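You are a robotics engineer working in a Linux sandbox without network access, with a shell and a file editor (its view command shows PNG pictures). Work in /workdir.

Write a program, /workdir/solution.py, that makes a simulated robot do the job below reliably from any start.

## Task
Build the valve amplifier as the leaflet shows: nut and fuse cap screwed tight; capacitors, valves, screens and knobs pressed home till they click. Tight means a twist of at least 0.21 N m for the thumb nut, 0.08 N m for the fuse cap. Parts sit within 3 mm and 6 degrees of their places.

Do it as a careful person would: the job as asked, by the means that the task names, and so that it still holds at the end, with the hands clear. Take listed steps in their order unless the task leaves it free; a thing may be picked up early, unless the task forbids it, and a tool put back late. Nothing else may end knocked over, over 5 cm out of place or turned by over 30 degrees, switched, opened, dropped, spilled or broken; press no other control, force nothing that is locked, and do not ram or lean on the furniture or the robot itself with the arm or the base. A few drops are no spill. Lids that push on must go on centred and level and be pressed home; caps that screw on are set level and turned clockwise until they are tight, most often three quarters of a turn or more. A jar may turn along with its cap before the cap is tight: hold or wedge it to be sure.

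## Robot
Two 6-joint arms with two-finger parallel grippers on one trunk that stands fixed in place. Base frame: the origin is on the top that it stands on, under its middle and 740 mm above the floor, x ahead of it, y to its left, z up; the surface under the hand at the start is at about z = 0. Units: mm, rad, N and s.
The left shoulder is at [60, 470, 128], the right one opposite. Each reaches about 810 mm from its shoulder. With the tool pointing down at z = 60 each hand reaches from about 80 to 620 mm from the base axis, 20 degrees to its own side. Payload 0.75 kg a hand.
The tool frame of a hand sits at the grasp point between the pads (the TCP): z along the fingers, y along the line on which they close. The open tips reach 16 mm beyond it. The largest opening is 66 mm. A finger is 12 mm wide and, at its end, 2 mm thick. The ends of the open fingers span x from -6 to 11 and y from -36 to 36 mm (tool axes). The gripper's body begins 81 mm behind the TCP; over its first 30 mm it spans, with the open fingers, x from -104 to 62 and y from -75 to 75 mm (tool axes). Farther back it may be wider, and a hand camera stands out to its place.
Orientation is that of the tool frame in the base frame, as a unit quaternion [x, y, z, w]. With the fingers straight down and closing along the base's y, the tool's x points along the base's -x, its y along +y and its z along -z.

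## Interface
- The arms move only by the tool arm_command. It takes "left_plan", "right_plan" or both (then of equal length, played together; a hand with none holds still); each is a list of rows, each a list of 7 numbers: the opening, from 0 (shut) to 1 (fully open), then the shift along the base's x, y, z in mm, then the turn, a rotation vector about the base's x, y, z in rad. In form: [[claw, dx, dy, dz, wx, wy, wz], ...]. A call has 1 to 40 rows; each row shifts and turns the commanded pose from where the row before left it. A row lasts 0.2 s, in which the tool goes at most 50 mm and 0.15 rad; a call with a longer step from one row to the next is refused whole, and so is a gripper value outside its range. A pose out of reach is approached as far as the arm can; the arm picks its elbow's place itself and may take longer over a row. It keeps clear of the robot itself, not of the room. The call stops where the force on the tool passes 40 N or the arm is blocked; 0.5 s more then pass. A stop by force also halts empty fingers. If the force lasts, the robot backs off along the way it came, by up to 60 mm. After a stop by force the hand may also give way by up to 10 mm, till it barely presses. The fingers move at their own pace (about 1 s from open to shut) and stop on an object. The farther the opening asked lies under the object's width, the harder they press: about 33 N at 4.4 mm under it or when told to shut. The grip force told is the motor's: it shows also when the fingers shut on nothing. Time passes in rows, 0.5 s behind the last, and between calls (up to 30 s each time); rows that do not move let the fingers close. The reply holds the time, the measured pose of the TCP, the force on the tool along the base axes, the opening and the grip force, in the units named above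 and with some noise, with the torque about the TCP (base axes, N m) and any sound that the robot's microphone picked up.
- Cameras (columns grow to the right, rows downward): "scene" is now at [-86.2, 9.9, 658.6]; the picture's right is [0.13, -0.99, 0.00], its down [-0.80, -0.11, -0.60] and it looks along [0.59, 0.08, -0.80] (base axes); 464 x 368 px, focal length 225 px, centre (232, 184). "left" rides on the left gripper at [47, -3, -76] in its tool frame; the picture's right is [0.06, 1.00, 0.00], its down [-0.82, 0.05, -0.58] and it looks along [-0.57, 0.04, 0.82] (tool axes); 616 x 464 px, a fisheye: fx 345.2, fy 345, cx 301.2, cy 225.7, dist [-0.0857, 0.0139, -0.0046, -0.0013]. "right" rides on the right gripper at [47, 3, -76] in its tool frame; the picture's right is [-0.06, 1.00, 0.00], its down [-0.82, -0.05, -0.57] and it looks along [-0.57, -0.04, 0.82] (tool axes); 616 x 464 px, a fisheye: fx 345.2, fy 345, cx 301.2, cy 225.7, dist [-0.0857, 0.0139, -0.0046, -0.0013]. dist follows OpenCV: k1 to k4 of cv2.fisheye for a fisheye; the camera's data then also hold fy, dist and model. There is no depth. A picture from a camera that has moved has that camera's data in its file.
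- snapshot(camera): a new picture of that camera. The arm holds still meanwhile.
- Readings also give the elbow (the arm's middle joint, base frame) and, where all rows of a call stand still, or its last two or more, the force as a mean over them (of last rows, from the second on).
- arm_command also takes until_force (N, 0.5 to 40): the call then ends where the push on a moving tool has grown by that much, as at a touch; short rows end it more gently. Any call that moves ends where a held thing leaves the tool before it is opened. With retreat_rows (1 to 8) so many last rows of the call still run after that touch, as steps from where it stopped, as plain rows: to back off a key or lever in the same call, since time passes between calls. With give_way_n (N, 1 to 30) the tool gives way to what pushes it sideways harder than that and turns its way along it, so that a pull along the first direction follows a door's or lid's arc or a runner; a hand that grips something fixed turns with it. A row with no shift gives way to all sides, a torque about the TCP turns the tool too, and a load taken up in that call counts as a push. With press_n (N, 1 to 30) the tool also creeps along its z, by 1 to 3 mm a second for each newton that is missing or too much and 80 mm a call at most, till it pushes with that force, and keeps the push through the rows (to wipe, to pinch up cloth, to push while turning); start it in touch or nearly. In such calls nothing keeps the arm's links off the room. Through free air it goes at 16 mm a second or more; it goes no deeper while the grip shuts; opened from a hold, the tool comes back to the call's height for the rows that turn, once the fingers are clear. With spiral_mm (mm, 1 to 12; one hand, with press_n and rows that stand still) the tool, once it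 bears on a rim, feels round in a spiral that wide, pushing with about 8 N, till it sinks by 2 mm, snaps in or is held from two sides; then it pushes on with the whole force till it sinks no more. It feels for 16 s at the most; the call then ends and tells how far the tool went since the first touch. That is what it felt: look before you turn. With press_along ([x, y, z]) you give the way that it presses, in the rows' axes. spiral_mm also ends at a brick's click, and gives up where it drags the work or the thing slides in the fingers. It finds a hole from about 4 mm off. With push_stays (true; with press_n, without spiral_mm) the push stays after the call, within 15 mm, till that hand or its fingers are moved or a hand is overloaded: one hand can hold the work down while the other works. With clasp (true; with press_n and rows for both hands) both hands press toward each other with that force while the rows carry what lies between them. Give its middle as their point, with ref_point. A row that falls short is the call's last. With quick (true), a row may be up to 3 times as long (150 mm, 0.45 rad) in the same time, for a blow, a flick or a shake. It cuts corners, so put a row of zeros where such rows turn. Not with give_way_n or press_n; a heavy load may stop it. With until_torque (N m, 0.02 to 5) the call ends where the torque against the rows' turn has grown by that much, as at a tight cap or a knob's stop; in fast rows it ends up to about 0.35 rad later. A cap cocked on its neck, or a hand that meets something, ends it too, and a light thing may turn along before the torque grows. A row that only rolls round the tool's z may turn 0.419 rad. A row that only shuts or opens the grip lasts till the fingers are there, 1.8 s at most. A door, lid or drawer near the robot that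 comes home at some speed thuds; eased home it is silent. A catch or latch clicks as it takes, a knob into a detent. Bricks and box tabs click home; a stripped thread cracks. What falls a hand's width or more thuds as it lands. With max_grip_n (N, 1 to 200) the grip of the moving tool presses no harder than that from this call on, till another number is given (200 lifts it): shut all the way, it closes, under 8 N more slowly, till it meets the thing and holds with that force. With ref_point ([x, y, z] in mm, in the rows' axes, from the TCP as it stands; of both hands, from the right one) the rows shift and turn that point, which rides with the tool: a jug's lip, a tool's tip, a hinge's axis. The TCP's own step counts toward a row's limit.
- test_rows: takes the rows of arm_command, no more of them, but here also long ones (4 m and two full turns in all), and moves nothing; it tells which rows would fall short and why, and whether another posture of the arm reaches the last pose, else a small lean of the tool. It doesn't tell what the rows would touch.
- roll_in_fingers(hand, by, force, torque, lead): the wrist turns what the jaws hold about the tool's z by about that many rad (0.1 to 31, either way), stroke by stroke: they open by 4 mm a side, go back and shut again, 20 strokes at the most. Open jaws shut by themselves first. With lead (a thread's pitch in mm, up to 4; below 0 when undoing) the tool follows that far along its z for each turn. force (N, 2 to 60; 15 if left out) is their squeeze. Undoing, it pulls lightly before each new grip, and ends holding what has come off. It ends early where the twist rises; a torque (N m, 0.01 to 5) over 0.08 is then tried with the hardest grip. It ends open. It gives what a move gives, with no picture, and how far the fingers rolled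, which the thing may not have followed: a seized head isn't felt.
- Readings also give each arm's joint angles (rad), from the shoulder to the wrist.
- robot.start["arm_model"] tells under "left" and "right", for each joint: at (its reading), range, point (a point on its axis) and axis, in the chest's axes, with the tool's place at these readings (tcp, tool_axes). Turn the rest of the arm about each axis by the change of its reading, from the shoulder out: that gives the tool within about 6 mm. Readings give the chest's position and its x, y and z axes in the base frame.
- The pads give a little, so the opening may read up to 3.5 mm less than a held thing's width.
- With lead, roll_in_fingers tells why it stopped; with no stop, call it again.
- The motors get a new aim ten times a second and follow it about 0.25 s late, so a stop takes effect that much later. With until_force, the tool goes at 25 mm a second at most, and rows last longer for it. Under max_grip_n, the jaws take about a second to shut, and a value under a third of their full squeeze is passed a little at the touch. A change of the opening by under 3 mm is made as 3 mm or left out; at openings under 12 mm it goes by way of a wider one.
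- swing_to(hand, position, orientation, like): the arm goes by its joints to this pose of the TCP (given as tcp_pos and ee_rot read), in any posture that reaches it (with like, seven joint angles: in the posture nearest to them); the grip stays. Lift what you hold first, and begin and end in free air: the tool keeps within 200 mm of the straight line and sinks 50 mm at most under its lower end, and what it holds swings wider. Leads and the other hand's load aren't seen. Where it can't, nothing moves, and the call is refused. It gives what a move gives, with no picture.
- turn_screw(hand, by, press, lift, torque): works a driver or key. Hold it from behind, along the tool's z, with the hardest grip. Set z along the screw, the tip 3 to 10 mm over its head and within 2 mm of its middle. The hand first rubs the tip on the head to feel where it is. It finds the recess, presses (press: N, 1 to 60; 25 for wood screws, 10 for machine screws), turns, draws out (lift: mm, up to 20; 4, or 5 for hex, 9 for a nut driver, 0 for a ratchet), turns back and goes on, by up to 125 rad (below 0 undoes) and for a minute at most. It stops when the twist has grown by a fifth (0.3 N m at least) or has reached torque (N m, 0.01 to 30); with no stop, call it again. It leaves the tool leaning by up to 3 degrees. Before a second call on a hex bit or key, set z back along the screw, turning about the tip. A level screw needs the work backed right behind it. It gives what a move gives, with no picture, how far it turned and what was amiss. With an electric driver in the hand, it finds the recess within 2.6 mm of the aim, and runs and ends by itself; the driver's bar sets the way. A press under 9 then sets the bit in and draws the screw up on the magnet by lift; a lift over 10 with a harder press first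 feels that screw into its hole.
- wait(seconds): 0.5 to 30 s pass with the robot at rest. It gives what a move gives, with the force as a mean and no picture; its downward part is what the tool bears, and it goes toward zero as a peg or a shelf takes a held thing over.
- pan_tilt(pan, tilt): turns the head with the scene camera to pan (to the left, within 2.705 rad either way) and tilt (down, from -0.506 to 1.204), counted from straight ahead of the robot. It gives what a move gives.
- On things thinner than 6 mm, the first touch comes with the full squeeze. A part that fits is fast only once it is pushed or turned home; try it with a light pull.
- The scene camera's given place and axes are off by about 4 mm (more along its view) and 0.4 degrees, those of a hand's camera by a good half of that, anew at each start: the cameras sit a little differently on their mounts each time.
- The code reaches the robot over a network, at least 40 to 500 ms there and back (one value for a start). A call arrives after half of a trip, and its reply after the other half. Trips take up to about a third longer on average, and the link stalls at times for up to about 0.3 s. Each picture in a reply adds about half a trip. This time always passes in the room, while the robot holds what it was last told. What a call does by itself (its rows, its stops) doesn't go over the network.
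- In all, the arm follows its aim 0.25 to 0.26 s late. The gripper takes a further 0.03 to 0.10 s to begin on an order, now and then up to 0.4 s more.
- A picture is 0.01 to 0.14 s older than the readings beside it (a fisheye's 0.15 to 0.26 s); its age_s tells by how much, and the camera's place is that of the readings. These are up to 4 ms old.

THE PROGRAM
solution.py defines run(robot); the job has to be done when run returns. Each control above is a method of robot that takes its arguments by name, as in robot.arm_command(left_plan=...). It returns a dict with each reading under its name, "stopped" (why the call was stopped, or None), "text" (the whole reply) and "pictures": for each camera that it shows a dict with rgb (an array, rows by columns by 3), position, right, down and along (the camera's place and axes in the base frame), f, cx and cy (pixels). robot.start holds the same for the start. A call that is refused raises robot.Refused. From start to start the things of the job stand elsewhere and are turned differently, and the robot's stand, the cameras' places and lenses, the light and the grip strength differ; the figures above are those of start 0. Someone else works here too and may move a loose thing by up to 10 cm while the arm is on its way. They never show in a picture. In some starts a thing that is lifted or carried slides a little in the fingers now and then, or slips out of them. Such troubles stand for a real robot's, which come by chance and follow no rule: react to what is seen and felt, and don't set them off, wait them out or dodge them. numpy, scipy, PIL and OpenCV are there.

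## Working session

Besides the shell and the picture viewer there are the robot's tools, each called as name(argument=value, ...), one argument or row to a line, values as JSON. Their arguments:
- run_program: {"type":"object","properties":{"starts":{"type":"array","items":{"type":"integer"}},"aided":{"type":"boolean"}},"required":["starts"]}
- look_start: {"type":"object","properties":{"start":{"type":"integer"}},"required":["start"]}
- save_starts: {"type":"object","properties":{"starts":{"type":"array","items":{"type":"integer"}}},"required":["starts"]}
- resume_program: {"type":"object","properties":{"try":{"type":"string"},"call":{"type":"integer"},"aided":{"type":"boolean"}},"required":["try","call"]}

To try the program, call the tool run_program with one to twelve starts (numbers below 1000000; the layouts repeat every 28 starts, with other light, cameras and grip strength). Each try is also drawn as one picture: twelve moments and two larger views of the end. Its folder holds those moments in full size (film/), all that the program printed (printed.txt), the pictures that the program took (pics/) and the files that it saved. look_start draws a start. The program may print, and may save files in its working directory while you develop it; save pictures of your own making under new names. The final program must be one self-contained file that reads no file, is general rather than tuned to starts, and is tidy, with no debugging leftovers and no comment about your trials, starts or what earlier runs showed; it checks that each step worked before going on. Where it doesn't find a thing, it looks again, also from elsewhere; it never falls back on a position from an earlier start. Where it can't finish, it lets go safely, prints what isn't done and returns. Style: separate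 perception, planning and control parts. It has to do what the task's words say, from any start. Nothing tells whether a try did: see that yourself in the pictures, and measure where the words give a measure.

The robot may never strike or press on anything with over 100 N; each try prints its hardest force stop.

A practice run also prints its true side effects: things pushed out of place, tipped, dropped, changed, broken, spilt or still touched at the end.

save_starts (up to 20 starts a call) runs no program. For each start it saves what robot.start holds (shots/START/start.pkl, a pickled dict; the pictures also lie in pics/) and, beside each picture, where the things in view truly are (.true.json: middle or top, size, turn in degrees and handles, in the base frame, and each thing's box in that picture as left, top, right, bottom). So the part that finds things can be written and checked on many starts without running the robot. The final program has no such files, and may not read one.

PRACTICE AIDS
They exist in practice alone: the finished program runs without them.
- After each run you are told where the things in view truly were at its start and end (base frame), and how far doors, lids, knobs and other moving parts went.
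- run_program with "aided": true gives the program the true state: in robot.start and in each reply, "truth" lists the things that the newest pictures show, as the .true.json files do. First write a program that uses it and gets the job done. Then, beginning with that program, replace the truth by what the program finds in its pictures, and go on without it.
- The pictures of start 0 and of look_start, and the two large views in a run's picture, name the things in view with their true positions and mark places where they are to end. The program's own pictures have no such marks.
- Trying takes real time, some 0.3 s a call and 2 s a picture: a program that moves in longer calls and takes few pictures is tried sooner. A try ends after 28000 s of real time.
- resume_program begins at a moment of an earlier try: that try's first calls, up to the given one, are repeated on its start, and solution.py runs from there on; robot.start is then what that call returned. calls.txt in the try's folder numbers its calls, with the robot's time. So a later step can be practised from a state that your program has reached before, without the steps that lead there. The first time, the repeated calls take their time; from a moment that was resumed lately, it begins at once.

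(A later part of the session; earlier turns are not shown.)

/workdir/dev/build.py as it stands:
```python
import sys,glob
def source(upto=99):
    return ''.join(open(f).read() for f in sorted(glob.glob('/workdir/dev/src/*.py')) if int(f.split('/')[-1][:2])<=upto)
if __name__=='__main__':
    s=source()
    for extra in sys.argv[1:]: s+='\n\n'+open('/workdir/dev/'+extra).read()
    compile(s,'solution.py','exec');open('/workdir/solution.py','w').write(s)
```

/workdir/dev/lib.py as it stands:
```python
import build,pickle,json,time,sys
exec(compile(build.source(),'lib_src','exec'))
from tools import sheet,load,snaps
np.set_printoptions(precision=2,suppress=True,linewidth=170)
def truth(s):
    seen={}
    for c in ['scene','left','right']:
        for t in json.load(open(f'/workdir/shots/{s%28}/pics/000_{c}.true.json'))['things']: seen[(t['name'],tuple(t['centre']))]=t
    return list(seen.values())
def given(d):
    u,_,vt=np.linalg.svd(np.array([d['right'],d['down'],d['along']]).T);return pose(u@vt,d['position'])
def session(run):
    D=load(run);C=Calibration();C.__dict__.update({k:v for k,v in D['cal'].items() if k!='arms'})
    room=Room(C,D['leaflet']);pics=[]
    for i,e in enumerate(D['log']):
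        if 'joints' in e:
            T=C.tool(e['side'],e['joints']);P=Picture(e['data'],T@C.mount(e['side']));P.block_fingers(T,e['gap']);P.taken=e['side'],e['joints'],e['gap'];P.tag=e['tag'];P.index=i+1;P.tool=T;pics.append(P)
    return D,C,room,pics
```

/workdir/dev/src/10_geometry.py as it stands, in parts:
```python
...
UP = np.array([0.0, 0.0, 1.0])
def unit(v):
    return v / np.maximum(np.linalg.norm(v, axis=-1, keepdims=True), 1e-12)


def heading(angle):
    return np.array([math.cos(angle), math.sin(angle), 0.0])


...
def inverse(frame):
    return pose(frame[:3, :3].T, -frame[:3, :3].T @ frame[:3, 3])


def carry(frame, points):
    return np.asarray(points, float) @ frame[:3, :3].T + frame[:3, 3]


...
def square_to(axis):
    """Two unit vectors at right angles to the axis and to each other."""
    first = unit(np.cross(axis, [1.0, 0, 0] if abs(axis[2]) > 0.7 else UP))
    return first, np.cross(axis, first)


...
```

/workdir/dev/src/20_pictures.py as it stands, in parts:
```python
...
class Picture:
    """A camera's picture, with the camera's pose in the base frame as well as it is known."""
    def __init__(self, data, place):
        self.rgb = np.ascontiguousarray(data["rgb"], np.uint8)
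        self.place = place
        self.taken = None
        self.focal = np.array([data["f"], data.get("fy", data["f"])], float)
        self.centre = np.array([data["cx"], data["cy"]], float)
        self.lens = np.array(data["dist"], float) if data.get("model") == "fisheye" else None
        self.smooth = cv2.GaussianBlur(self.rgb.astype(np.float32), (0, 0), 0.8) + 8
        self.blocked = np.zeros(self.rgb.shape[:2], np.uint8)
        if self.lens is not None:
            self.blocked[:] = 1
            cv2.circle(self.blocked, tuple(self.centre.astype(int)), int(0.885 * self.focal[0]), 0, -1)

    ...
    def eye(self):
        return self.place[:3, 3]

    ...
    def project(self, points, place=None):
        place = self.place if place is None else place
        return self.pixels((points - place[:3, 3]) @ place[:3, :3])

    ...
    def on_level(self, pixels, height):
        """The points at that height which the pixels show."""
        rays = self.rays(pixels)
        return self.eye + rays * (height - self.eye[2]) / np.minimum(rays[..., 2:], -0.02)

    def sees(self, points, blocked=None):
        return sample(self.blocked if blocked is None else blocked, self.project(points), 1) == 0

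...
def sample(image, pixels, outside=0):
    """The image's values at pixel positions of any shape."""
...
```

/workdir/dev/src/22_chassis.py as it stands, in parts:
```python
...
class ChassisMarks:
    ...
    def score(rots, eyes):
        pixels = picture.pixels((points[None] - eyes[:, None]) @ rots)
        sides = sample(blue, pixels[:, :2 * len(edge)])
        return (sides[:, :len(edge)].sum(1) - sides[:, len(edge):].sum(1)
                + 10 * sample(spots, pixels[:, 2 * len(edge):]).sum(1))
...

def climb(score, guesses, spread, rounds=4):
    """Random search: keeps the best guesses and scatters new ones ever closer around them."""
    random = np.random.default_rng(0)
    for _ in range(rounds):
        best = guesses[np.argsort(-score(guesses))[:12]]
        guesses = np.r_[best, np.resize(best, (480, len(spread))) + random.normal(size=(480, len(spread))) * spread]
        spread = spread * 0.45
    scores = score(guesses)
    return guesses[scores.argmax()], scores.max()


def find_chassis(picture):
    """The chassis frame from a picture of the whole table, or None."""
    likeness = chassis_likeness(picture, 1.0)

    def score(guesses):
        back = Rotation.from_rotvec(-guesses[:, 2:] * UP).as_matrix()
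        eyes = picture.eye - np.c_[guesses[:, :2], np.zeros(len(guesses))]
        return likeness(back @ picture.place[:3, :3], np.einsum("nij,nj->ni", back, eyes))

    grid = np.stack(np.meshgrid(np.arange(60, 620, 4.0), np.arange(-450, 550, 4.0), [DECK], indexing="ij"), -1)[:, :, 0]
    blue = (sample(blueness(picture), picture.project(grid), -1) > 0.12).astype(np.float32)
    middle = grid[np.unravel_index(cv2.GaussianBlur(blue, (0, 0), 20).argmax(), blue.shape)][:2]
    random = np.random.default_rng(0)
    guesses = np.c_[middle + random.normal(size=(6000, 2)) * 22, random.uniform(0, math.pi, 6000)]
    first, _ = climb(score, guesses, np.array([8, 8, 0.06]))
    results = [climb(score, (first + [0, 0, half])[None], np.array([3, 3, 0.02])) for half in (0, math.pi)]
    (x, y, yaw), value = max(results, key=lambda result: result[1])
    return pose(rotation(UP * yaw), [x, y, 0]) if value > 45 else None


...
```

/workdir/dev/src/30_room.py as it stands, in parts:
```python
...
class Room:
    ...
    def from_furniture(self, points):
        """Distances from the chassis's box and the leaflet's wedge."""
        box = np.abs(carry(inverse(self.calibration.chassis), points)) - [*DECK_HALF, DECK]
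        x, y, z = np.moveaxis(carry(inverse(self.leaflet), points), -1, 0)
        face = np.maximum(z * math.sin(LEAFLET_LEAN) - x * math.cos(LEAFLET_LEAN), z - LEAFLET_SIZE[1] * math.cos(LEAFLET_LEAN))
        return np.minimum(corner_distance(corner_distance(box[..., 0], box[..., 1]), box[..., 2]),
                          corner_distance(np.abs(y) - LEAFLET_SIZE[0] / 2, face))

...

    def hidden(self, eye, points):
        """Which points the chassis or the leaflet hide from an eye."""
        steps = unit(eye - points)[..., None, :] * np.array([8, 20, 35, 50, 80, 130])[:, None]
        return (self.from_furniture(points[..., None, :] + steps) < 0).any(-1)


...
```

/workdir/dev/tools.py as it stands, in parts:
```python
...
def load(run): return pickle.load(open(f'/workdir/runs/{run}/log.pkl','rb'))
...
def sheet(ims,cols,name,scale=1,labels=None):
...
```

```bash
cd /workdir/dev
cat > src/06_parts.py <<'E'

PLAIN, WOOD, BLUE, GREEN, RED, ORANGE, YELLOW, GREY, DARK, MIRROR, METAL, GLASS = range(12)
STANDING, LYING, UPSIDE_DOWN = "standing", "lying", "upside down"


@dataclass(frozen=True)
class Kind:
    """A kind of part: a body of revolution that is built of cylinders (from, to, radius, look), foot first."""

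    name: str
    height: float
    radius: float
    key: int
    usually: str
    pieces: tuple


def valve(name, height, radius, colour, base, plate):
    return Kind(name, height, radius, colour, LYING,
                ((0, 16, base, colour), (2, 5, base + 0.05, PLAIN), (16, height - 9, plate, DARK),
                 (height - 9, height - 3, plate, PLAIN), (18, height - 2, radius, GLASS)))


def knob(name, colour):
    return Kind(name, 19.5, 11.6, colour, STANDING, ((0, 14.5, 11.6, DARK), (14.5, 19.5, 11.5, colour)))


TRANSFORMER = Kind("ring transformer", 30, 29, ORANGE, STANDING,
                   ((0, 30, 28.4, ORANGE), (10, 20, 29, PLAIN), (-0.1, 30.1, 3.3, DARK)))
DISC = Kind("clamp disc", 11, 24, GREY, STANDING, ((0, 3, 24, METAL), (3, 11, 10.8, METAL), (-0.1, 11.1, 3.3, DARK)))
NUT = Kind("thumb nut", 14, 14, YELLOW, STANDING, ((0, 14, 13.8, YELLOW), (-0.1, 14.1, 3, DARK)))
FUSE = Kind("fuse", 32, 3.2, GREY, STANDING, ((0, 32, 3.15, METAL), (6, 26, 3.2, GREY)))
FUSE_CAP = Kind("fuse cap", 27, 11, DARK, STANDING, ((0, 27, 11, DARK), (26, 27.1, 7.3, GREY)))
CAPACITOR = Kind("capacitor", 46, 15, BLUE, LYING, ((0, 45.6, 15, BLUE), (45, 46, 12, METAL)))
SCREEN = Kind("valve screen", 52, 14.5, GREY, LYING, ((0, 52, 14.5, METAL), (-0.1, 1, 12.5, DARK), (51, 52.1, 4.5, DARK)))
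GREEN_VALVE = valve("green valve", 46, 10, GREEN, 9.0, 6.0)
RED_VALVE = valve("red valve", 62, 13, RED, 11.4, 7.5)
BLACK_VALVE = valve("black valve", 80, 15.5, DARK, 13.4, 9.5)
RED_KNOB, BLUE_KNOB, YELLOW_KNOB = knob("red knob", RED), knob("blue knob", BLUE), knob("yellow knob", YELLOW)
FUSE_STAND = Kind("fuse stand", 36, 15, GREY, STANDING,
                  ((0, 15, 15, MIRROR), (14, 15.1, 4, PLAIN), (15, 36, 3.15, METAL), (15, 30, 3.2, GREY)))
KIT = {TRANSFORMER: 1, DISC: 1, NUT: 1, FUSE_STAND: 1, FUSE_CAP: 1, CAPACITOR: 2, GREEN_VALVE: 3, SCREEN: 3,
       RED_VALVE: 1, BLACK_VALVE: 2, RED_KNOB: 1, BLUE_KNOB: 1, YELLOW_KNOB: 1}
E
cat > src/26_parts.py <<'E'


# =====================================================================================================
# Perception: the parts
# =====================================================================================================

def tones(picture):
    """Each pixel's warmth, greenness and lightness, counted from those of the wood around it."""
    r, g, b = np.moveaxis(np.log(picture.smooth), -1, 0)
    values = np.dstack([r - b, g - (r + b) / 2, g])
    small = values[::8, ::8]
    wood = (np.abs(small[..., 0] - 0.7) < 0.5) & (np.abs(small[..., 1] - 0.08) < 0.15) & (small[..., 2] > 3.7)
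    wood &= picture.blocked[::8, ::8] == 0
    usual = np.median(small[wood], 0) if wood.sum() > 25 else np.array([0.8, 0.08, 4.7])
    wood &= np.abs(small[..., 0] + 0.5 * small[..., 2] - usual[0] - 0.5 * usual[2]) < 0.3
    sums = cv2.GaussianBlur(np.dstack([(small - usual) * wood[..., None], wood]).astype(np.float32), (0, 0), 4)
    local = (usual + sums[..., :3] / (sums[..., 3:] + 0.03)).astype(np.float32)
    return values - cv2.resize(local, values.shape[1::-1])


def looks_of(picture):
    """For each look, an image that runs from -1 (unlike it) to 1 (like it); 0 where the view is blocked."""
    if picture.looks is None:
        warm, green, light = np.moveaxis(tones(picture), -1, 0)
        tests = {WOOD: ((0.25 - np.abs(warm)) * 8, (0.15 - np.abs(green)) * 12, (light + 0.9) * 4),
                 BLUE: ((-1.25 - warm + 1.5 * np.minimum(-green - 0.15, 0.2) - 0.2 * np.minimum(light, 0)) * 3,),
                 GREEN: ((green - 0.17) * 8, (-0.2 - warm) * 4),
                 RED: ((-0.27 - green) * 6, (warm + 0.55) * 4),
                 ORANGE: ((warm - 0.25 + 0.4 * np.clip(light, 0, 1)) * 5, (0.13 + 0.1 * light - green) * 10, (green + 0.35) * 8),
                 YELLOW: ((green - 0.11) * 10, (warm + 0.6 * np.clip(light, 0, 1) - 0.15) * 5),
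                 GREY: ((-0.27 - warm) * 6, (warm + 1.2) * 5, (light + 0.55) * 4, (0.15 - green) * 8, (green + 0.3) * 8),
                 DARK: ((-0.85 - light - 0.8 * np.maximum(warm, -0.9)) * 3, (-0.15 - light) * 4, (0.2 - green) * 8,
                        (green + 0.3) * 8, (warm + 1.35) * 4)}
        picture.looks = np.zeros((GLASS + 1,) + warm.shape, np.float32)
        for look, margins in tests.items():
            picture.looks[look] = np.clip(np.min(margins, 0), -1, 1)
        picture.looks[MIRROR] = -np.maximum(np.maximum(picture.looks[BLUE], 0.5 * picture.looks[DARK]), 0)
        picture.looks[:, picture.blocked > 0] = 0
    return picture.looks


def cast(kind, feet, axes, eye, rays, grown=0.0):
    """For each pose (foot, axis) of a part and each ray, the look that the ray meets; -1 where it passes by."""
    offsets, axes, rays = (np.asarray(v, np.float32) for v in (eye - feet, axes, rays))
    start, climb_rate = (offsets * axes).sum(1)[:, None], axes @ rays.T
    climb_rate[np.abs(climb_rate) < 1e-5] = 1e-5
    a = np.maximum(1 - climb_rate ** 2, 1e-6)
    b = offsets @ rays.T - climb_rate * start
    spare = b * b - a * ((offsets ** 2).sum(1)[:, None] - start ** 2)
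    nearest, met = np.full(a.shape, np.inf, np.float32), np.full(a.shape, -1, np.int8)
    for low, high, radius, look in kind.pieces:
        root = np.sqrt(np.maximum(spare + a * (radius + grown) ** 2, 0))
        ends = (low - grown - start) / climb_rate, (high + grown - start) / climb_rate
        wall, face = (-b - root) / a, np.minimum(*ends)
        enter = np.maximum(wall, face)
        hit = (enter < np.minimum((root - b) / a, np.maximum(*ends))) & (enter < nearest)
        if look == GLASS:
            met[hit & (met < 0)] = GLASS
            continue
        if look == METAL:
            outward = offsets[:, 2:] + enter * rays[:, 2] - (start + enter * climb_rate) * axes[:, 2:]
            upward = rays[:, 2] + 2 * np.where(wall > face, root * outward / radius ** 2, -climb_rate * axes[:, 2:])
            look = np.where(upward > 0.05, GREY, MIRROR)
        nearest, met = np.where(hit, enter, nearest), np.where(hit, look, met).astype(np.int8)
    return met


class Patch:
    """The rays of a picture through a ball, with the looks that they show."""

    def __init__(self, picture, middle, radius, count):
        self.eye = picture.eye
        across, up = square_to(unit(middle - self.eye))
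        index = np.arange(count) + 0.5
        distance = np.linalg.norm(middle - self.eye)
        reach = radius * distance / math.sqrt(max(distance ** 2 - radius ** 2, 0.3 * distance ** 2)) * np.sqrt(index / count)
        points = middle + (reach * np.cos(2.39996 * index))[:, None] * across + (reach * np.sin(2.39996 * index))[:, None] * up
        self.rays = unit(points - self.eye)
        pixels = picture.project(points)
        self.free = sample(picture.blocked, pixels, 1) == 0
        self.looks = np.array([sample(image, pixels) for image in looks_of(picture)] + [np.zeros(count)])

    def scores(self, kind, feet, axes):
        met = cast(kind, feet, axes, self.eye, self.rays)
        return self.looks[met, np.arange(len(self.rays))].sum(1)

    def judge(self, kind, foot, axis):
        """How well a part at this pose fits (1 at best), and how much of it is in view."""
        met, grown = (cast(kind, foot[None], axis[None], self.eye, self.rays, size)[0] for size in (0, 1.5))
        around = (cast(kind, foot[None], axis[None], self.eye, self.rays, 6)[0] >= 0) & (grown < 0) & self.free
        values = self.looks[met, np.arange(len(met))]
        groups = [values[(met == look) & self.free] for look in range(BLUE, MIRROR)]
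        weights = np.sqrt([len(group) for group in groups])
        if not weights.any() or not around.any():
            return 0.0, 0.0
        inside = sum(weight * group.mean() for weight, group in zip(weights, groups) if weight) / weights.sum()
        spill = (self.looks[kind.key, around] > 0).mean()
        return float(inside + values[met >= MIRROR].sum() / (met >= 0).sum() - 1.5 * spill), float(self.free[met >= 0].mean())


def resting(kind, state, guesses, level=0.0):
    """Feet and axes for rows of (x, y, heading) of a part's middle."""
    if state == LYING:
        axes = np.c_[np.cos(guesses[:, 2]), np.sin(guesses[:, 2]), np.zeros(len(guesses))]
    else:
        axes = np.tile(UP if state == STANDING else -UP, (len(guesses), 1))
    height = level + (kind.radius if state == LYING else kind.height / 2)
    return np.c_[guesses[:, :2], np.full(len(guesses), height)] - axes * kind.height / 2, axes


@dataclass
class Find:
    """A part's pose as one picture shows it."""

    kind: Kind
    foot: np.ndarray
    axis: np.ndarray
    fit: float = 0.0
    view: float = 0.0
    way_round: float = 0.0

    @property
    def middle(self):
        return self.foot + self.axis * self.kind.height / 2

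    @property
    def state(self):
        return STANDING if self.axis[2] > 0.7 else UPSIDE_DOWN if self.axis[2] < -0.7 else LYING


def fit_resting(picture, kind, state, middle, heading_guess, doubt, level=0.0, rays=500):
    """Fits a part that rests on a level, near a guess of its middle and of its heading (None: any)."""
    size = math.hypot(kind.radius, kind.height / 2)
    turn = 0.0 if state != LYING else doubt / 40
    guesses = np.random.default_rng(0).normal(size=(400 if heading_guess is None else 80, 3)) * [doubt, doubt, turn] / 2
    guesses[:, :2] += middle[:2]
    guesses[:, 2] += np.linspace(0, 2 * math.pi, len(guesses)) if heading_guess is None else heading_guess
    middle = np.r_[middle[:2], level + (kind.radius if state == LYING else kind.height / 2)]
    for count, spread in ((400, doubt / 3), (rays, doubt / 16 + 0.4)):
        patch = Patch(picture, middle, size + 3 * spread + 6, count)
        best, value = climb(lambda g: patch.scores(kind, *resting(kind, state, g, level)), guesses,
                            np.array([spread, spread, spread / 25]), 3, 60)
        guesses, middle[:2] = best[None], best[:2]
    feet, axes = resting(kind, state, np.array([best, best + [0, 0, math.pi]]), level)
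    lead = np.subtract(*patch.scores(kind, feet, axes))
    index = int(lead < 0)
    return Find(kind, feet[index], axes[index], *patch.judge(kind, feet[index], axes[index]), abs(lead) / max(value, 1))


def seeds(picture, look, wanted):
    """Pixels in the middle of patches of a look, where wanted(pixels) holds."""
    image = cv2.GaussianBlur(np.maximum(looks_of(picture)[look], 0), (0, 0), 2.5)
    depth = cv2.distanceTransform((image > 0.3).astype(np.uint8), cv2.DIST_L2, 3) + image
    rows, columns = np.nonzero((depth >= cv2.dilate(depth, np.ones((21, 21)))) & (image > 0.3))
    pixels = np.c_[columns, rows][np.argsort(-depth[rows, columns])].astype(float)
    return pixels[wanted(pixels)] if len(pixels) else pixels
E
python3 - <<'E'
p='/workdir/dev/src/20_pictures.py';s=open(p).read()
s=s.replace("        self.taken = None\n","        self.taken = self.looks = None\n")
open(p,'w').write(s)
p='/workdir/dev/src/22_chassis.py';s=open(p).read()
a=s.index("def climb(");b=s.index("def find_chassis")
s=s[:a]+s[b:]
open(p,'w').write(s)
open('/workdir/dev/src/20_pictures.py','a').write('''

def climb(score, guesses, spread, rounds=4, count=480):
    """Random search: keeps the best guesses and scatters new ones ever closer around them."""
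    random = np.random.default_rng(0)
    for _ in range(rounds):
        best = guesses[np.argsort(-score(guesses))[:3 + count // 50]]
        guesses = np.r_[best, np.resize(best, (count, len(spread))) + random.normal(size=(count, len(spread))) * spread]
        spread = spread * 0.45
    scores = score(guesses)
    return guesses[scores.argmax()], scores.max()
''')
E
cat > t11.py <<'E'
from lib import *
COL={WOOD:(120,90,60),BLUE:(0,0,255),GREEN:(0,255,0),RED:(255,0,0),ORANGE:(255,128,0),YELLOW:(255,255,0),GREY:(255,255,255),DARK:(0,0,0)}
def labelim(P):
    L=looks_of(P);ks=list(COL);A=np.array([L[k] for k in ks]);im=np.array([COL[k] for k in ks],np.uint8)[A.argmax(0)];im[A.max(0)<=0]=(128,0,128);return im
if __name__=='__main__':
    ims=[]
    for run,i in (('009_start1',6),('009_start15',7),('009_start22',6),('008_start12',19),('009_start9',18),('009_start18',0)):
        D,C,room,pics=session(run);P=pics[i];t=time.time();ims+=[P.rgb,labelim(P)];print(time.time()-t)
    sheet(ims,4,'a',0.8)
E
OMP_NUM_THREADS=1 python3 t11.py
```

```text
0.5289695262908936
0.07444477081298828
0.07465863227844238
0.059758663177490234
0.06179094314575195
0.06646871566772461
```

View /workdir/v/a.png

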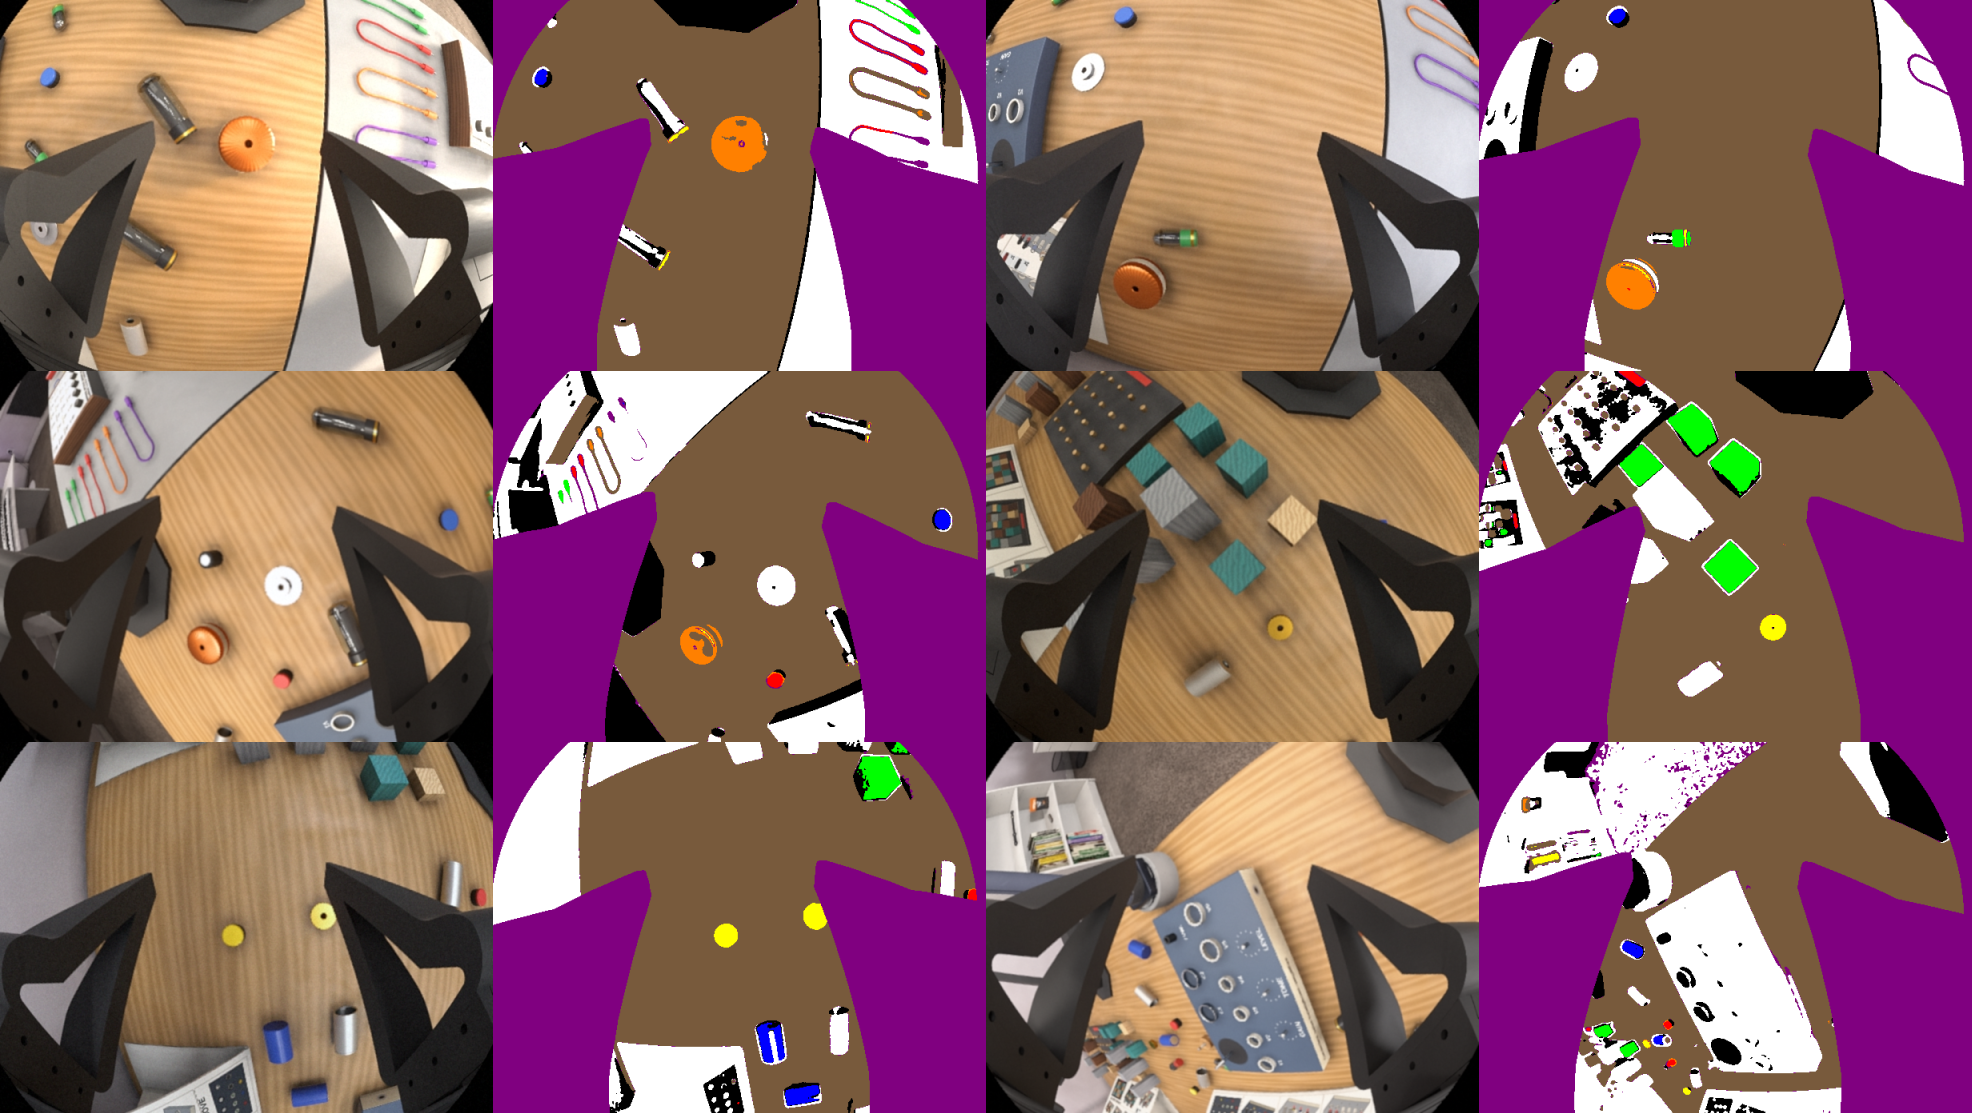

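```bash
cd /workdir/dev; cat >> lib.py <<'E'
RUNS=['008_start0','008_start12','008_start25']+['009_start%d'%s for s in (1,15,22,9,18,23,27,2,19,7)]
NAMES={'ring transformer':TRANSFORMER,'clamp disc':DISC,'fuse':FUSE_STAND,'thumb nut':NUT,'blue capacitor':CAPACITOR,'red rectifier valve':RED_VALVE,'large black valve':BLACK_VALVE,'small green valve':GREEN_VALVE,'valve screen':SCREEN,'red knob':RED_KNOB,'blue knob':BLUE_KNOB,'yellow knob':YELLOW_KNOB,'fuse cap':FUSE_CAP}
def true_parts(s): return [(NAMES[t['name']],np.array(t['centre'],float)) for t in truth(s) if t['name'] in NAMES]
E
cat > t12.py <<'E'
from lib import *
import collections
S=collections.defaultdict(list);t0=time.time();n=0
for run in RUNS:
    D,C,room,pics=session(run);tp=true_parts(int(run.split('start')[1]))
    for P in pics[::2]:
        T=tones(P)
        g=carry(C.chassis,np.c_[np.random.uniform(-1,1,(40,2))*[150,90],np.full(40,40)]);g=g[P.sees(g)&(np.linalg.norm(g-P.eye,axis=1)<400)];S['deck'].append(sample(T,P.project(g)))
        for kind,c in tp:
            d=np.linalg.norm(c-P.eye)
            if d>380 or sample(P.margin,P.project(c[None]),1)[0] or room.hidden(P.eye,c[None])[0]: continue
            f=fit_resting(P,kind,kind.usually,c,None if kind.usually==LYING else 0,6);n+=1
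            pa=Patch(P,f.middle,math.hypot(kind.radius,kind.height/2)+12,300);met=cast(kind,f.foot[None],f.axis[None],P.eye,pa.rays)[0]
            big=cast(kind,f.foot[None],f.axis[None],P.eye,pa.rays,2)[0];small=cast(kind,f.foot[None],f.axis[None],P.eye,pa.rays,-1)[0]
            v=sample(T,P.project(P.eye+pa.rays*100))
            for look in set(met):
                if look>0: S[kind.name,int(look)].append(v[(met==look)&pa.free&(small==look)])
            S['wood'].append(v[(big<0)&pa.free][::4])
        P.looks=None
print(n,time.time()-t0)
nm='PLAIN WOOD BLUE GREEN RED ORANGE YELLOW GREY DARK MIRROR METAL GLASS'.split()
S={k:np.concatenate(v) for k,v in S.items()};pickle.dump(S,open('tones.pkl','wb'))
for k,v in S.items():
    if len(v)>50: print('%-28s'%(k if isinstance(k,str) else k[0]+' '+nm[k[1]]),*[np.percentile(v[:,i],[4,20,50,80,96]) for i in range(3)])
E
OMP_NUM_THREADS=1 python3 t12.py
```

```text
285 17.458510160446167
deck                         [-0.91 -0.85 -0.77 -0.67 -0.52] [-0.09 -0.08 -0.07 -0.06 -0.05] [-0.71 -0.38 -0.26 -0.14  0.16]
black valve DARK             [-0.65 -0.58 -0.5  -0.32  0.01] [-0.09 -0.08 -0.06 -0.04  0.01] [-1.04 -0.8  -0.59 -0.34  0.03]
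black valve GLASS            [-0.45 -0.22 -0.07 -0.    0.07] [-0.06 -0.03 -0.01  0.01  0.02] [-0.7  -0.5  -0.38 -0.24 -0.07]
wood                         [-0.06 -0.03 -0.    0.02  0.06] [-0.02 -0.01 -0.    0.01  0.01] [-0.27 -0.09 -0.    0.06  0.11]
ring transformer ORANGE      [0.13 0.51 0.79 0.88 1.03] [-0.04  0.01  0.04  0.06  0.08] [-0.75 -0.49 -0.2   0.05  0.26]
clamp disc MIRROR            [-0.64 -0.59 -0.55 -0.49 -0.31] [-0.09 -0.08 -0.06 -0.05 -0.04] [-0.38 -0.22 -0.03  0.17  0.28]
clamp disc GREY              [-0.61 -0.58 -0.56 -0.51 -0.46] [-0.09 -0.08 -0.05 -0.04 -0.02] [-0.03  0.11  0.37  0.52  0.59]
valve screen DARK            [-0.6  -0.54 -0.41 -0.24  0.01] [-0.07 -0.06 -0.04 -0.03 -0.01] [-1.29 -1.03 -0.71 -0.42  0.  ]
valve screen MIRROR          [-0.47 -0.34 -0.23 -0.12  0.01] [-0.07 -0.05 -0.04 -0.02 -0.01] [-0.4  -0.22 -0.09  0.04  0.22]
valve screen GREY            [-0.62 -0.56 -0.51 -0.43 -0.37] [-0.08 -0.06 -0.05 -0.03 -0.02] [0.05 0.21 0.38 0.56 0.68]
green valve GREEN            [-0.75 -0.66 -0.55 -0.28  0.02] [0.21 0.31 0.41 0.5  0.56] [-0.54 -0.22  0.05  0.19  0.29]
green valve DARK             [-0.62 -0.56 -0.48 -0.35 -0.12] [-0.09 -0.07 -0.05 -0.04  0.01] [-0.94 -0.76 -0.55 -0.23  0.02]
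green valve GLASS            [-0.45 -0.25 -0.09 -0.01  0.04] [-0.06 -0.04 -0.01  0.    0.02] [-0.67 -0.51 -0.38 -0.22 -0.04]
capacitor MIRROR             [-0.74 -0.48 -0.13  0.05  0.17] [-0.27 -0.19 -0.05 -0.    0.03] [-1.14 -0.72 -0.43 -0.27 -0.12]
capacitor BLUE               [-1.63 -1.53 -1.36 -1.1  -0.78] [-0.29 -0.26 -0.24 -0.21 -0.18] [-0.98 -0.62 -0.4  -0.23 -0.02]
fuse stand MIRROR            [-0.09 -0.02  0.01  0.05  0.27] [-0.02 -0.01 -0.01  0.    0.02] [-0.71 -0.2   0.02  0.09  0.16]
fuse stand GREY              [-0.53 -0.44 -0.31 -0.09 -0.01] [-0.07 -0.06 -0.04 -0.03 -0.02] [-0.39 -0.18  0.02  0.28  0.56]
red valve RED                [0.07 0.26 0.53 0.72 0.8 ] [-0.52 -0.48 -0.36 -0.19  0.01] [-1.03 -0.88 -0.65 -0.35 -0.09]
red valve DARK               [-0.56 -0.5  -0.45 -0.31 -0.09] [-0.08 -0.07 -0.05 -0.04 -0.02] [-0.88 -0.75 -0.58 -0.3   0.12]
red valve GLASS              [-0.44 -0.2  -0.05  0.01  0.06] [-0.05 -0.02 -0.01  0.    0.02] [-0.74 -0.51 -0.37 -0.22 -0.07]
thumb nut YELLOW             [-0.28  0.21  0.61  0.68  0.98] [0.02 0.19 0.28 0.31 0.35] [-0.6  -0.11 -0.    0.27  0.49]
```

```bash
cd /workdir/dev; python3 - <<'E'
p='/workdir/dev/src/26_parts.py';s=open(p).read()
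a=s.index("        tests = {");b=s.index("        picture.looks = np.zeros")
s=s[:a]+'''        tests = {WOOD: ((0.17 - np.abs(warm)) * 10, (0.08 - np.abs(green)) * 20, (light + 0.8) * 4),
                 BLUE: ((-0.255 - green - 0.15 * warm) * 9, (-0.4 - warm) * 4),
                 GREEN: ((green - 0.15) * 7, (-0.05 - warm) * 4),
                 RED: ((-0.17 - green) * 7, (warm + 0.3) * 4),
                 ORANGE: ((warm - 0.25 + 0.6 * np.clip(light, 0, 1)) * 3.5, (0.17 - green) * 12, (green + 0.15) * 10),
                 YELLOW: ((green + 0.08 * np.clip(warm, 0, 1) - 0.13 + 0.1 * np.clip(light, 0, 1)) * 9,
                          (warm + 0.8 * np.clip(light, 0, 1) + 0.05) * 4),
                 GREY: ((-0.23 - warm) * 5, (light + 1.5 * np.minimum(warm + 0.55, 0) + 0.33) * 4, (0.08 - green) * 12,
                        (green + 0.17) * 15),
                 DARK: ((-0.66 - light - 0.8 * warm) * 3, (warm - light + 0.27) * 4, (0.1 - green) * 10, (green + 0.17) * 15)}
'''+s[b:]
s=s.replace("wood &= np.abs(small[..., 0] + 0.5 * small[..., 2] - usual[0] - 0.5 * usual[2]) < 0.3","wood &= np.abs(small[..., 0] - usual[0] + 0.3 * np.maximum(small[..., 2] - usual[2], 0)) < 0.17")
s=s.replace("(np.abs(small[..., 0] - 0.7) < 0.5) & (np.abs(small[..., 1] - 0.08) < 0.15)","(np.abs(small[..., 0] - 0.7) < 0.35) & (np.abs(small[..., 1] - 0.06) < 0.15)").replace("np.array([0.8, 0.08, 4.7])","np.array([0.65, 0.05, 4.8])")
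open(p,'w').write(s)
p='/workdir/dev/src/06_parts.py';s=open(p).read()
s=s.replace("(2, 5, base + 0.05, PLAIN)","(2, 5, base + 0.05, YELLOW)")
open(p,'w').write(s)
E
cat > t13.py <<'E'
from lib import *
import collections
U=[]
for s in range(28):
    st=pickle.load(open(f'/workdir/shots/{s}/start.pkl','rb'))
    for c in ('scene','left','right'):
        P=Picture(st['pictures'][c],np.eye(4));r,g,b=np.moveaxis(np.log(P.smooth),-1,0);u=r-b;v=g-(r+b)/2
        m=(u>0.35)&(u<1.1)&(np.abs(v-0.06)<0.15)&(g>3.7);U.append([np.median(x[m]) for x in (u,v,g)])
print(np.percentile(U,[0,5,50,95,100],axis=0))
E
OMP_NUM_THREADS=1 python3 t13.py;OMP_NUM_THREADS=1 python3 t11.py
```

```text
[[0.46 0.01 4.58]
 [0.53 0.04 4.68]
 [0.63 0.06 4.9 ]
 [0.71 0.08 5.08]
 [0.74 0.09 5.14]]
0.453031063079834
0.11051392555236816
0.10239958763122559
0.059301137924194336
0.06403946876525879
0.05854368209838867
```

View /workdir/v/a.png

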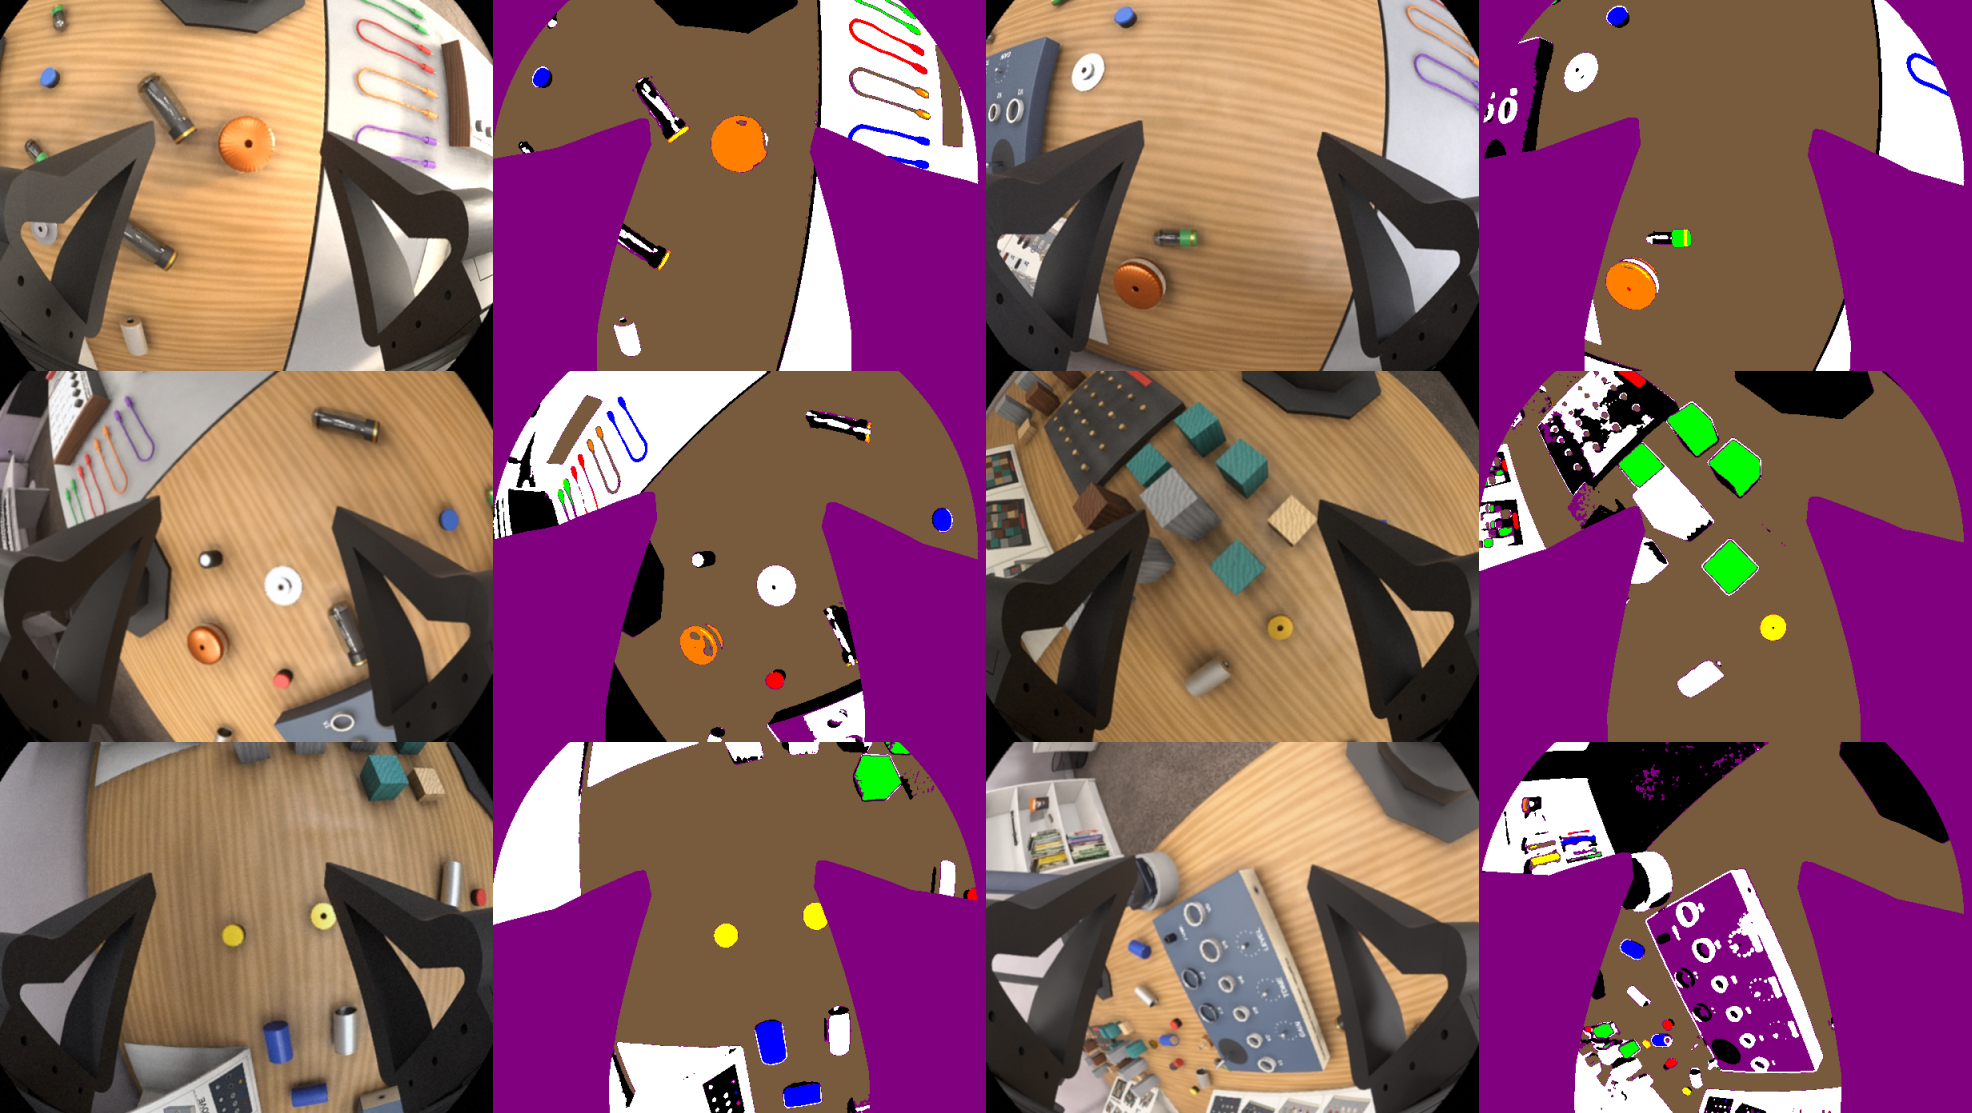

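```bash
cd /workdir/dev; python3 - <<'E'
p='/workdir/dev/src/06_parts.py';s=open(p).read()
s=s.replace("GREY, DARK, MIRROR, METAL, GLASS = range(12)","GREY, DARK, SMOKY, MIRROR, METAL, GLASS = range(13)")
s=s.replace("(16, height - 9, plate, DARK)","(16, height - 9, plate, SMOKY)").replace('valve("black valve", 80, 15.5, DARK,','valve("black valve", 80, 15.5, SMOKY,').replace('Kind("fuse cap", 27, 11, DARK,','Kind("fuse cap", 27, 11, SMOKY,')
open(p,'w').write(s)
p='/workdir/dev/src/26_parts.py';s=open(p).read()
s=s.replace("        picture.looks[MIRROR] =","        picture.looks[SMOKY] = np.maximum(picture.looks[DARK], np.minimum(picture.looks[GREY], 0.9 - 2.5 * np.clip(light, 0.1, 0.7)))\n        picture.looks[MIRROR] =")
a=s.index("def seeds(")
s=s[:a]+'''def seeds(picture, look, room):
    """Pixels in the middle of patches of a look that lie on the wood, with each patch's half width in mm."""
    looks = looks_of(picture)
    image = cv2.GaussianBlur(np.maximum(looks[look], 0), (0, 0), 1.5)
    depth = cv2.distanceTransform((image > 0.2).astype(np.uint8), cv2.DIST_L2, 3) + image
    rows, columns = np.nonzero((depth >= cv2.dilate(depth, np.ones((21, 21)))) & (image > 0.3))
    order = np.argsort(-depth[rows, columns])
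    pixels = np.c_[columns, rows][order].astype(float)
    spots = picture.on_level(pixels, 15.0)
    distance = np.linalg.norm(spots - picture.eye, axis=1)
    ring = spots[:, None] + 50 * np.array([heading(a) for a in np.arange(16) * math.pi / 8])
    wood = sample(looks[WOOD], picture.project(ring)) * (room.from_furniture(ring) > 10)
    good = (wood.sum(1) > 0.5) & (distance < 450) & room.in_work_area(spots) & ~room.hidden(picture.eye, spots)
    return zip(pixels[good], (depth[rows, columns][order] * distance / picture.focal[0])[good])


def find_loose(picture, room, kinds, any_state=False):
    """Every part of these kinds that the picture seems to show on the table."""
    finds = []
    for look in sorted({kind.key for kind in kinds}, key=lambda look: (look == GREY, look)):
        for pixel, half_width in seeds(picture, look, room):
            ray = picture.rays(pixel)[None]
            if any(f.fit > 0.4 and cast(f.kind, f.foot[None], f.axis[None], picture.eye, ray, 2)[0, 0] >= 0 for f in finds):
                continue
            for kind in kinds:
                size = max(radius for *_, radius, shown in kind.pieces if shown in (look, METAL) or kind is FUSE_CAP)
                if kind.key != look or not 0.3 * size < half_width < 1.35 * size + 2:
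                    continue
                for state in (STANDING, LYING, UPSIDE_DOWN) if any_state else (kind.usually,):
                    start = picture.on_level(pixel, kind.radius if state == LYING else 0.8 * kind.height)
                    find = fit_resting(picture, kind, state, start, None if state == LYING else 0.0,
                                       8 + kind.height / 3 if state == LYING else 4 + size / 2)
                    if find.fit > 0.15 and find.view > 0.6:
                        finds.append(find)
    return finds


def overlap(a, b):
    """How deep two parts would lie in each other."""
    cores = [p.middle + np.linspace(-1, 1, 5)[:, None] * p.axis * max(p.kind.height / 2 - p.kind.radius, 0) for p in (a, b)]
    apart = np.linalg.norm((cores[0][:, None] - cores[1])[..., :2], axis=-1).min()
    return a.kind.radius + b.kind.radius - apart


def confirm(find, pictures, room):
    """Fits a find in all pictures that show its place; returns it averaged, with the sum of their support as its fit."""
    fits, weights = [], []
    for picture in pictures:
        distance = np.linalg.norm(find.middle - picture.eye)
        if distance < 480 and picture.sees(find.middle[None])[0] and not room.hidden(picture.eye, find.middle[None])[0]:
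            fits.append(fit_resting(picture, find.kind, find.state, find.middle, math.atan2(find.axis[1], find.axis[0]), 6))
            weights.append((fits[-1].view * 250 / max(distance, 200)) ** 3)
    support = np.array([f.fit for f in fits]) * weights
    if not (support > 0).any():
        return Find(find.kind, find.foot, find.axis)
    trust = np.maximum(support, 0) ** 2
    signs = np.sign([f.axis @ find.axis for f in fits])
    way_round = (signs * [f.way_round for f in fits]) @ np.maximum(support, 0)
    axis = unit((trust * signs) @ [f.axis for f in fits]) * (-1 if way_round < 0 else 1)
    middle = trust @ [f.middle for f in fits] / trust.sum()
    return Find(find.kind, middle - axis * find.kind.height / 2, axis, support.sum() / (sum(weights) + 0.3), 1.0, abs(way_round))


def take_stock(pictures, room, wanted, known=(), any_state=False):
    """The best finds in the pictures for the wanted numbers of each kind, apart from the known parts."""
    candidates = []
    for find in sorted((f for p in pictures for f in find_loose(p, room, wanted, any_state)), key=lambda f: -f.fit):
        if not any(c.kind is find.kind and c.state == find.state and np.linalg.norm(c.middle - find.middle) < 10 for c in candidates):
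            candidates.append(find)
    chosen = []
    for find in sorted((confirm(c, pictures, room) for c in candidates), key=lambda f: -f.fit):
        lacking = sum(c.kind is find.kind for c in chosen) < wanted[find.kind]
        if lacking and find.fit > 0.15 and all(overlap(find, other) < 8 for other in (*chosen, *known)):
            chosen.append(find)
    return chosen
'''
open(p,'w').write(s)
p='/workdir/dev/src/30_room.py';s=open(p).read()
s=s.replace('''    def hidden(self, eye, points):''','''    def in_work_area(self, points):
        """Which points lie over the part of the table where this job's things can be."""
        free = [np.hypot(points[..., 0] - x, points[..., 1] - y) > radius for x, y, radius, _ in self.ROBOT_POSTS]
        return (np.all(free, 0) & (np.abs(points[..., 0] - 360) < 360) & (self.from_furniture(points) > 0)
                & (np.abs(carry(inverse(self.leaflet), points)[..., 1]) < 570))

    def hidden(self, eye, points):''')
open(p,'w').write(s)
E
cat > t14.py <<'E'
from lib import *
import collections
out={}
for run in RUNS[int(sys.argv[1])::2]:
    D,C,room,pics=session(run);tp=true_parts(int(run.split('start')[1]));t=time.time()
    ch=take_stock(pics,room,{k:n+2 for k,n in KIT.items()});t=time.time()-t
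    cnt=collections.Counter();msg=[];errs=[];keep=[]
    for f in ch:
        cnt[f.kind]+=1;ds=[np.linalg.norm((f.middle-c)[:2]) for k,c in tp if k is f.kind]
        if cnt[f.kind]>KIT[f.kind]: msg.append('extra %s %.2f %s'%(f.kind.name,f.fit,f.middle[:2].round()));continue
        keep.append(f)
        if ds: errs.append(min(ds))
        if (ds and min(ds)>4) or f.fit<0.4 or (f.state==LYING and f.way_round<0.1): msg.append('%s fit %.2f err %.1f way %.2f'%(f.kind.name,f.fit,min(ds or [0]),f.way_round))
    msg+=['MISSING '+k.name for k,n in KIT.items() if cnt[k]<n]
    print(run,'%.0fs err %.1f/%.1f'%(t,np.mean(errs),max(errs)),'; '.join(msg),flush=True)
    pickle.dump([(f.kind.name,f.foot,f.axis,f.fit,f.way_round) for f in keep],open(f'stock_{run}.pkl','wb'))
E
(OMP_NUM_THREADS=1 python3 t14.py 0 > o0.txt 2>&1 & OMP_NUM_THREADS=1 python3 t14.py 1 > o1.txt 2>&1; wait); cat o0.txt o1.txt
```

```text
Traceback (most recent call last):
  File "/workdir/dev/t14.py", line 6, in <module>
    ch=take_stock(pics,room,{k:n+2 for k,n in KIT.items()});t=time.time()-t
  File "lib_src", line 831, in take_stock
  File "lib_src", line 831, in <genexpr>
  File "lib_src", line 790, in find_loose
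ValueError: max() iterable argument is empty
Traceback (most recent call last):
  File "/workdir/dev/t14.py", line 6, in <module>
    ch=take_stock(pics,room,{k:n+2 for k,n in KIT.items()});t=time.time()-t
  File "lib_src", line 831, in take_stock
  File "lib_src", line 831, in <genexpr>
  File "lib_src", line 790, in find_loose
ValueError: max() iterable argument is empty
```

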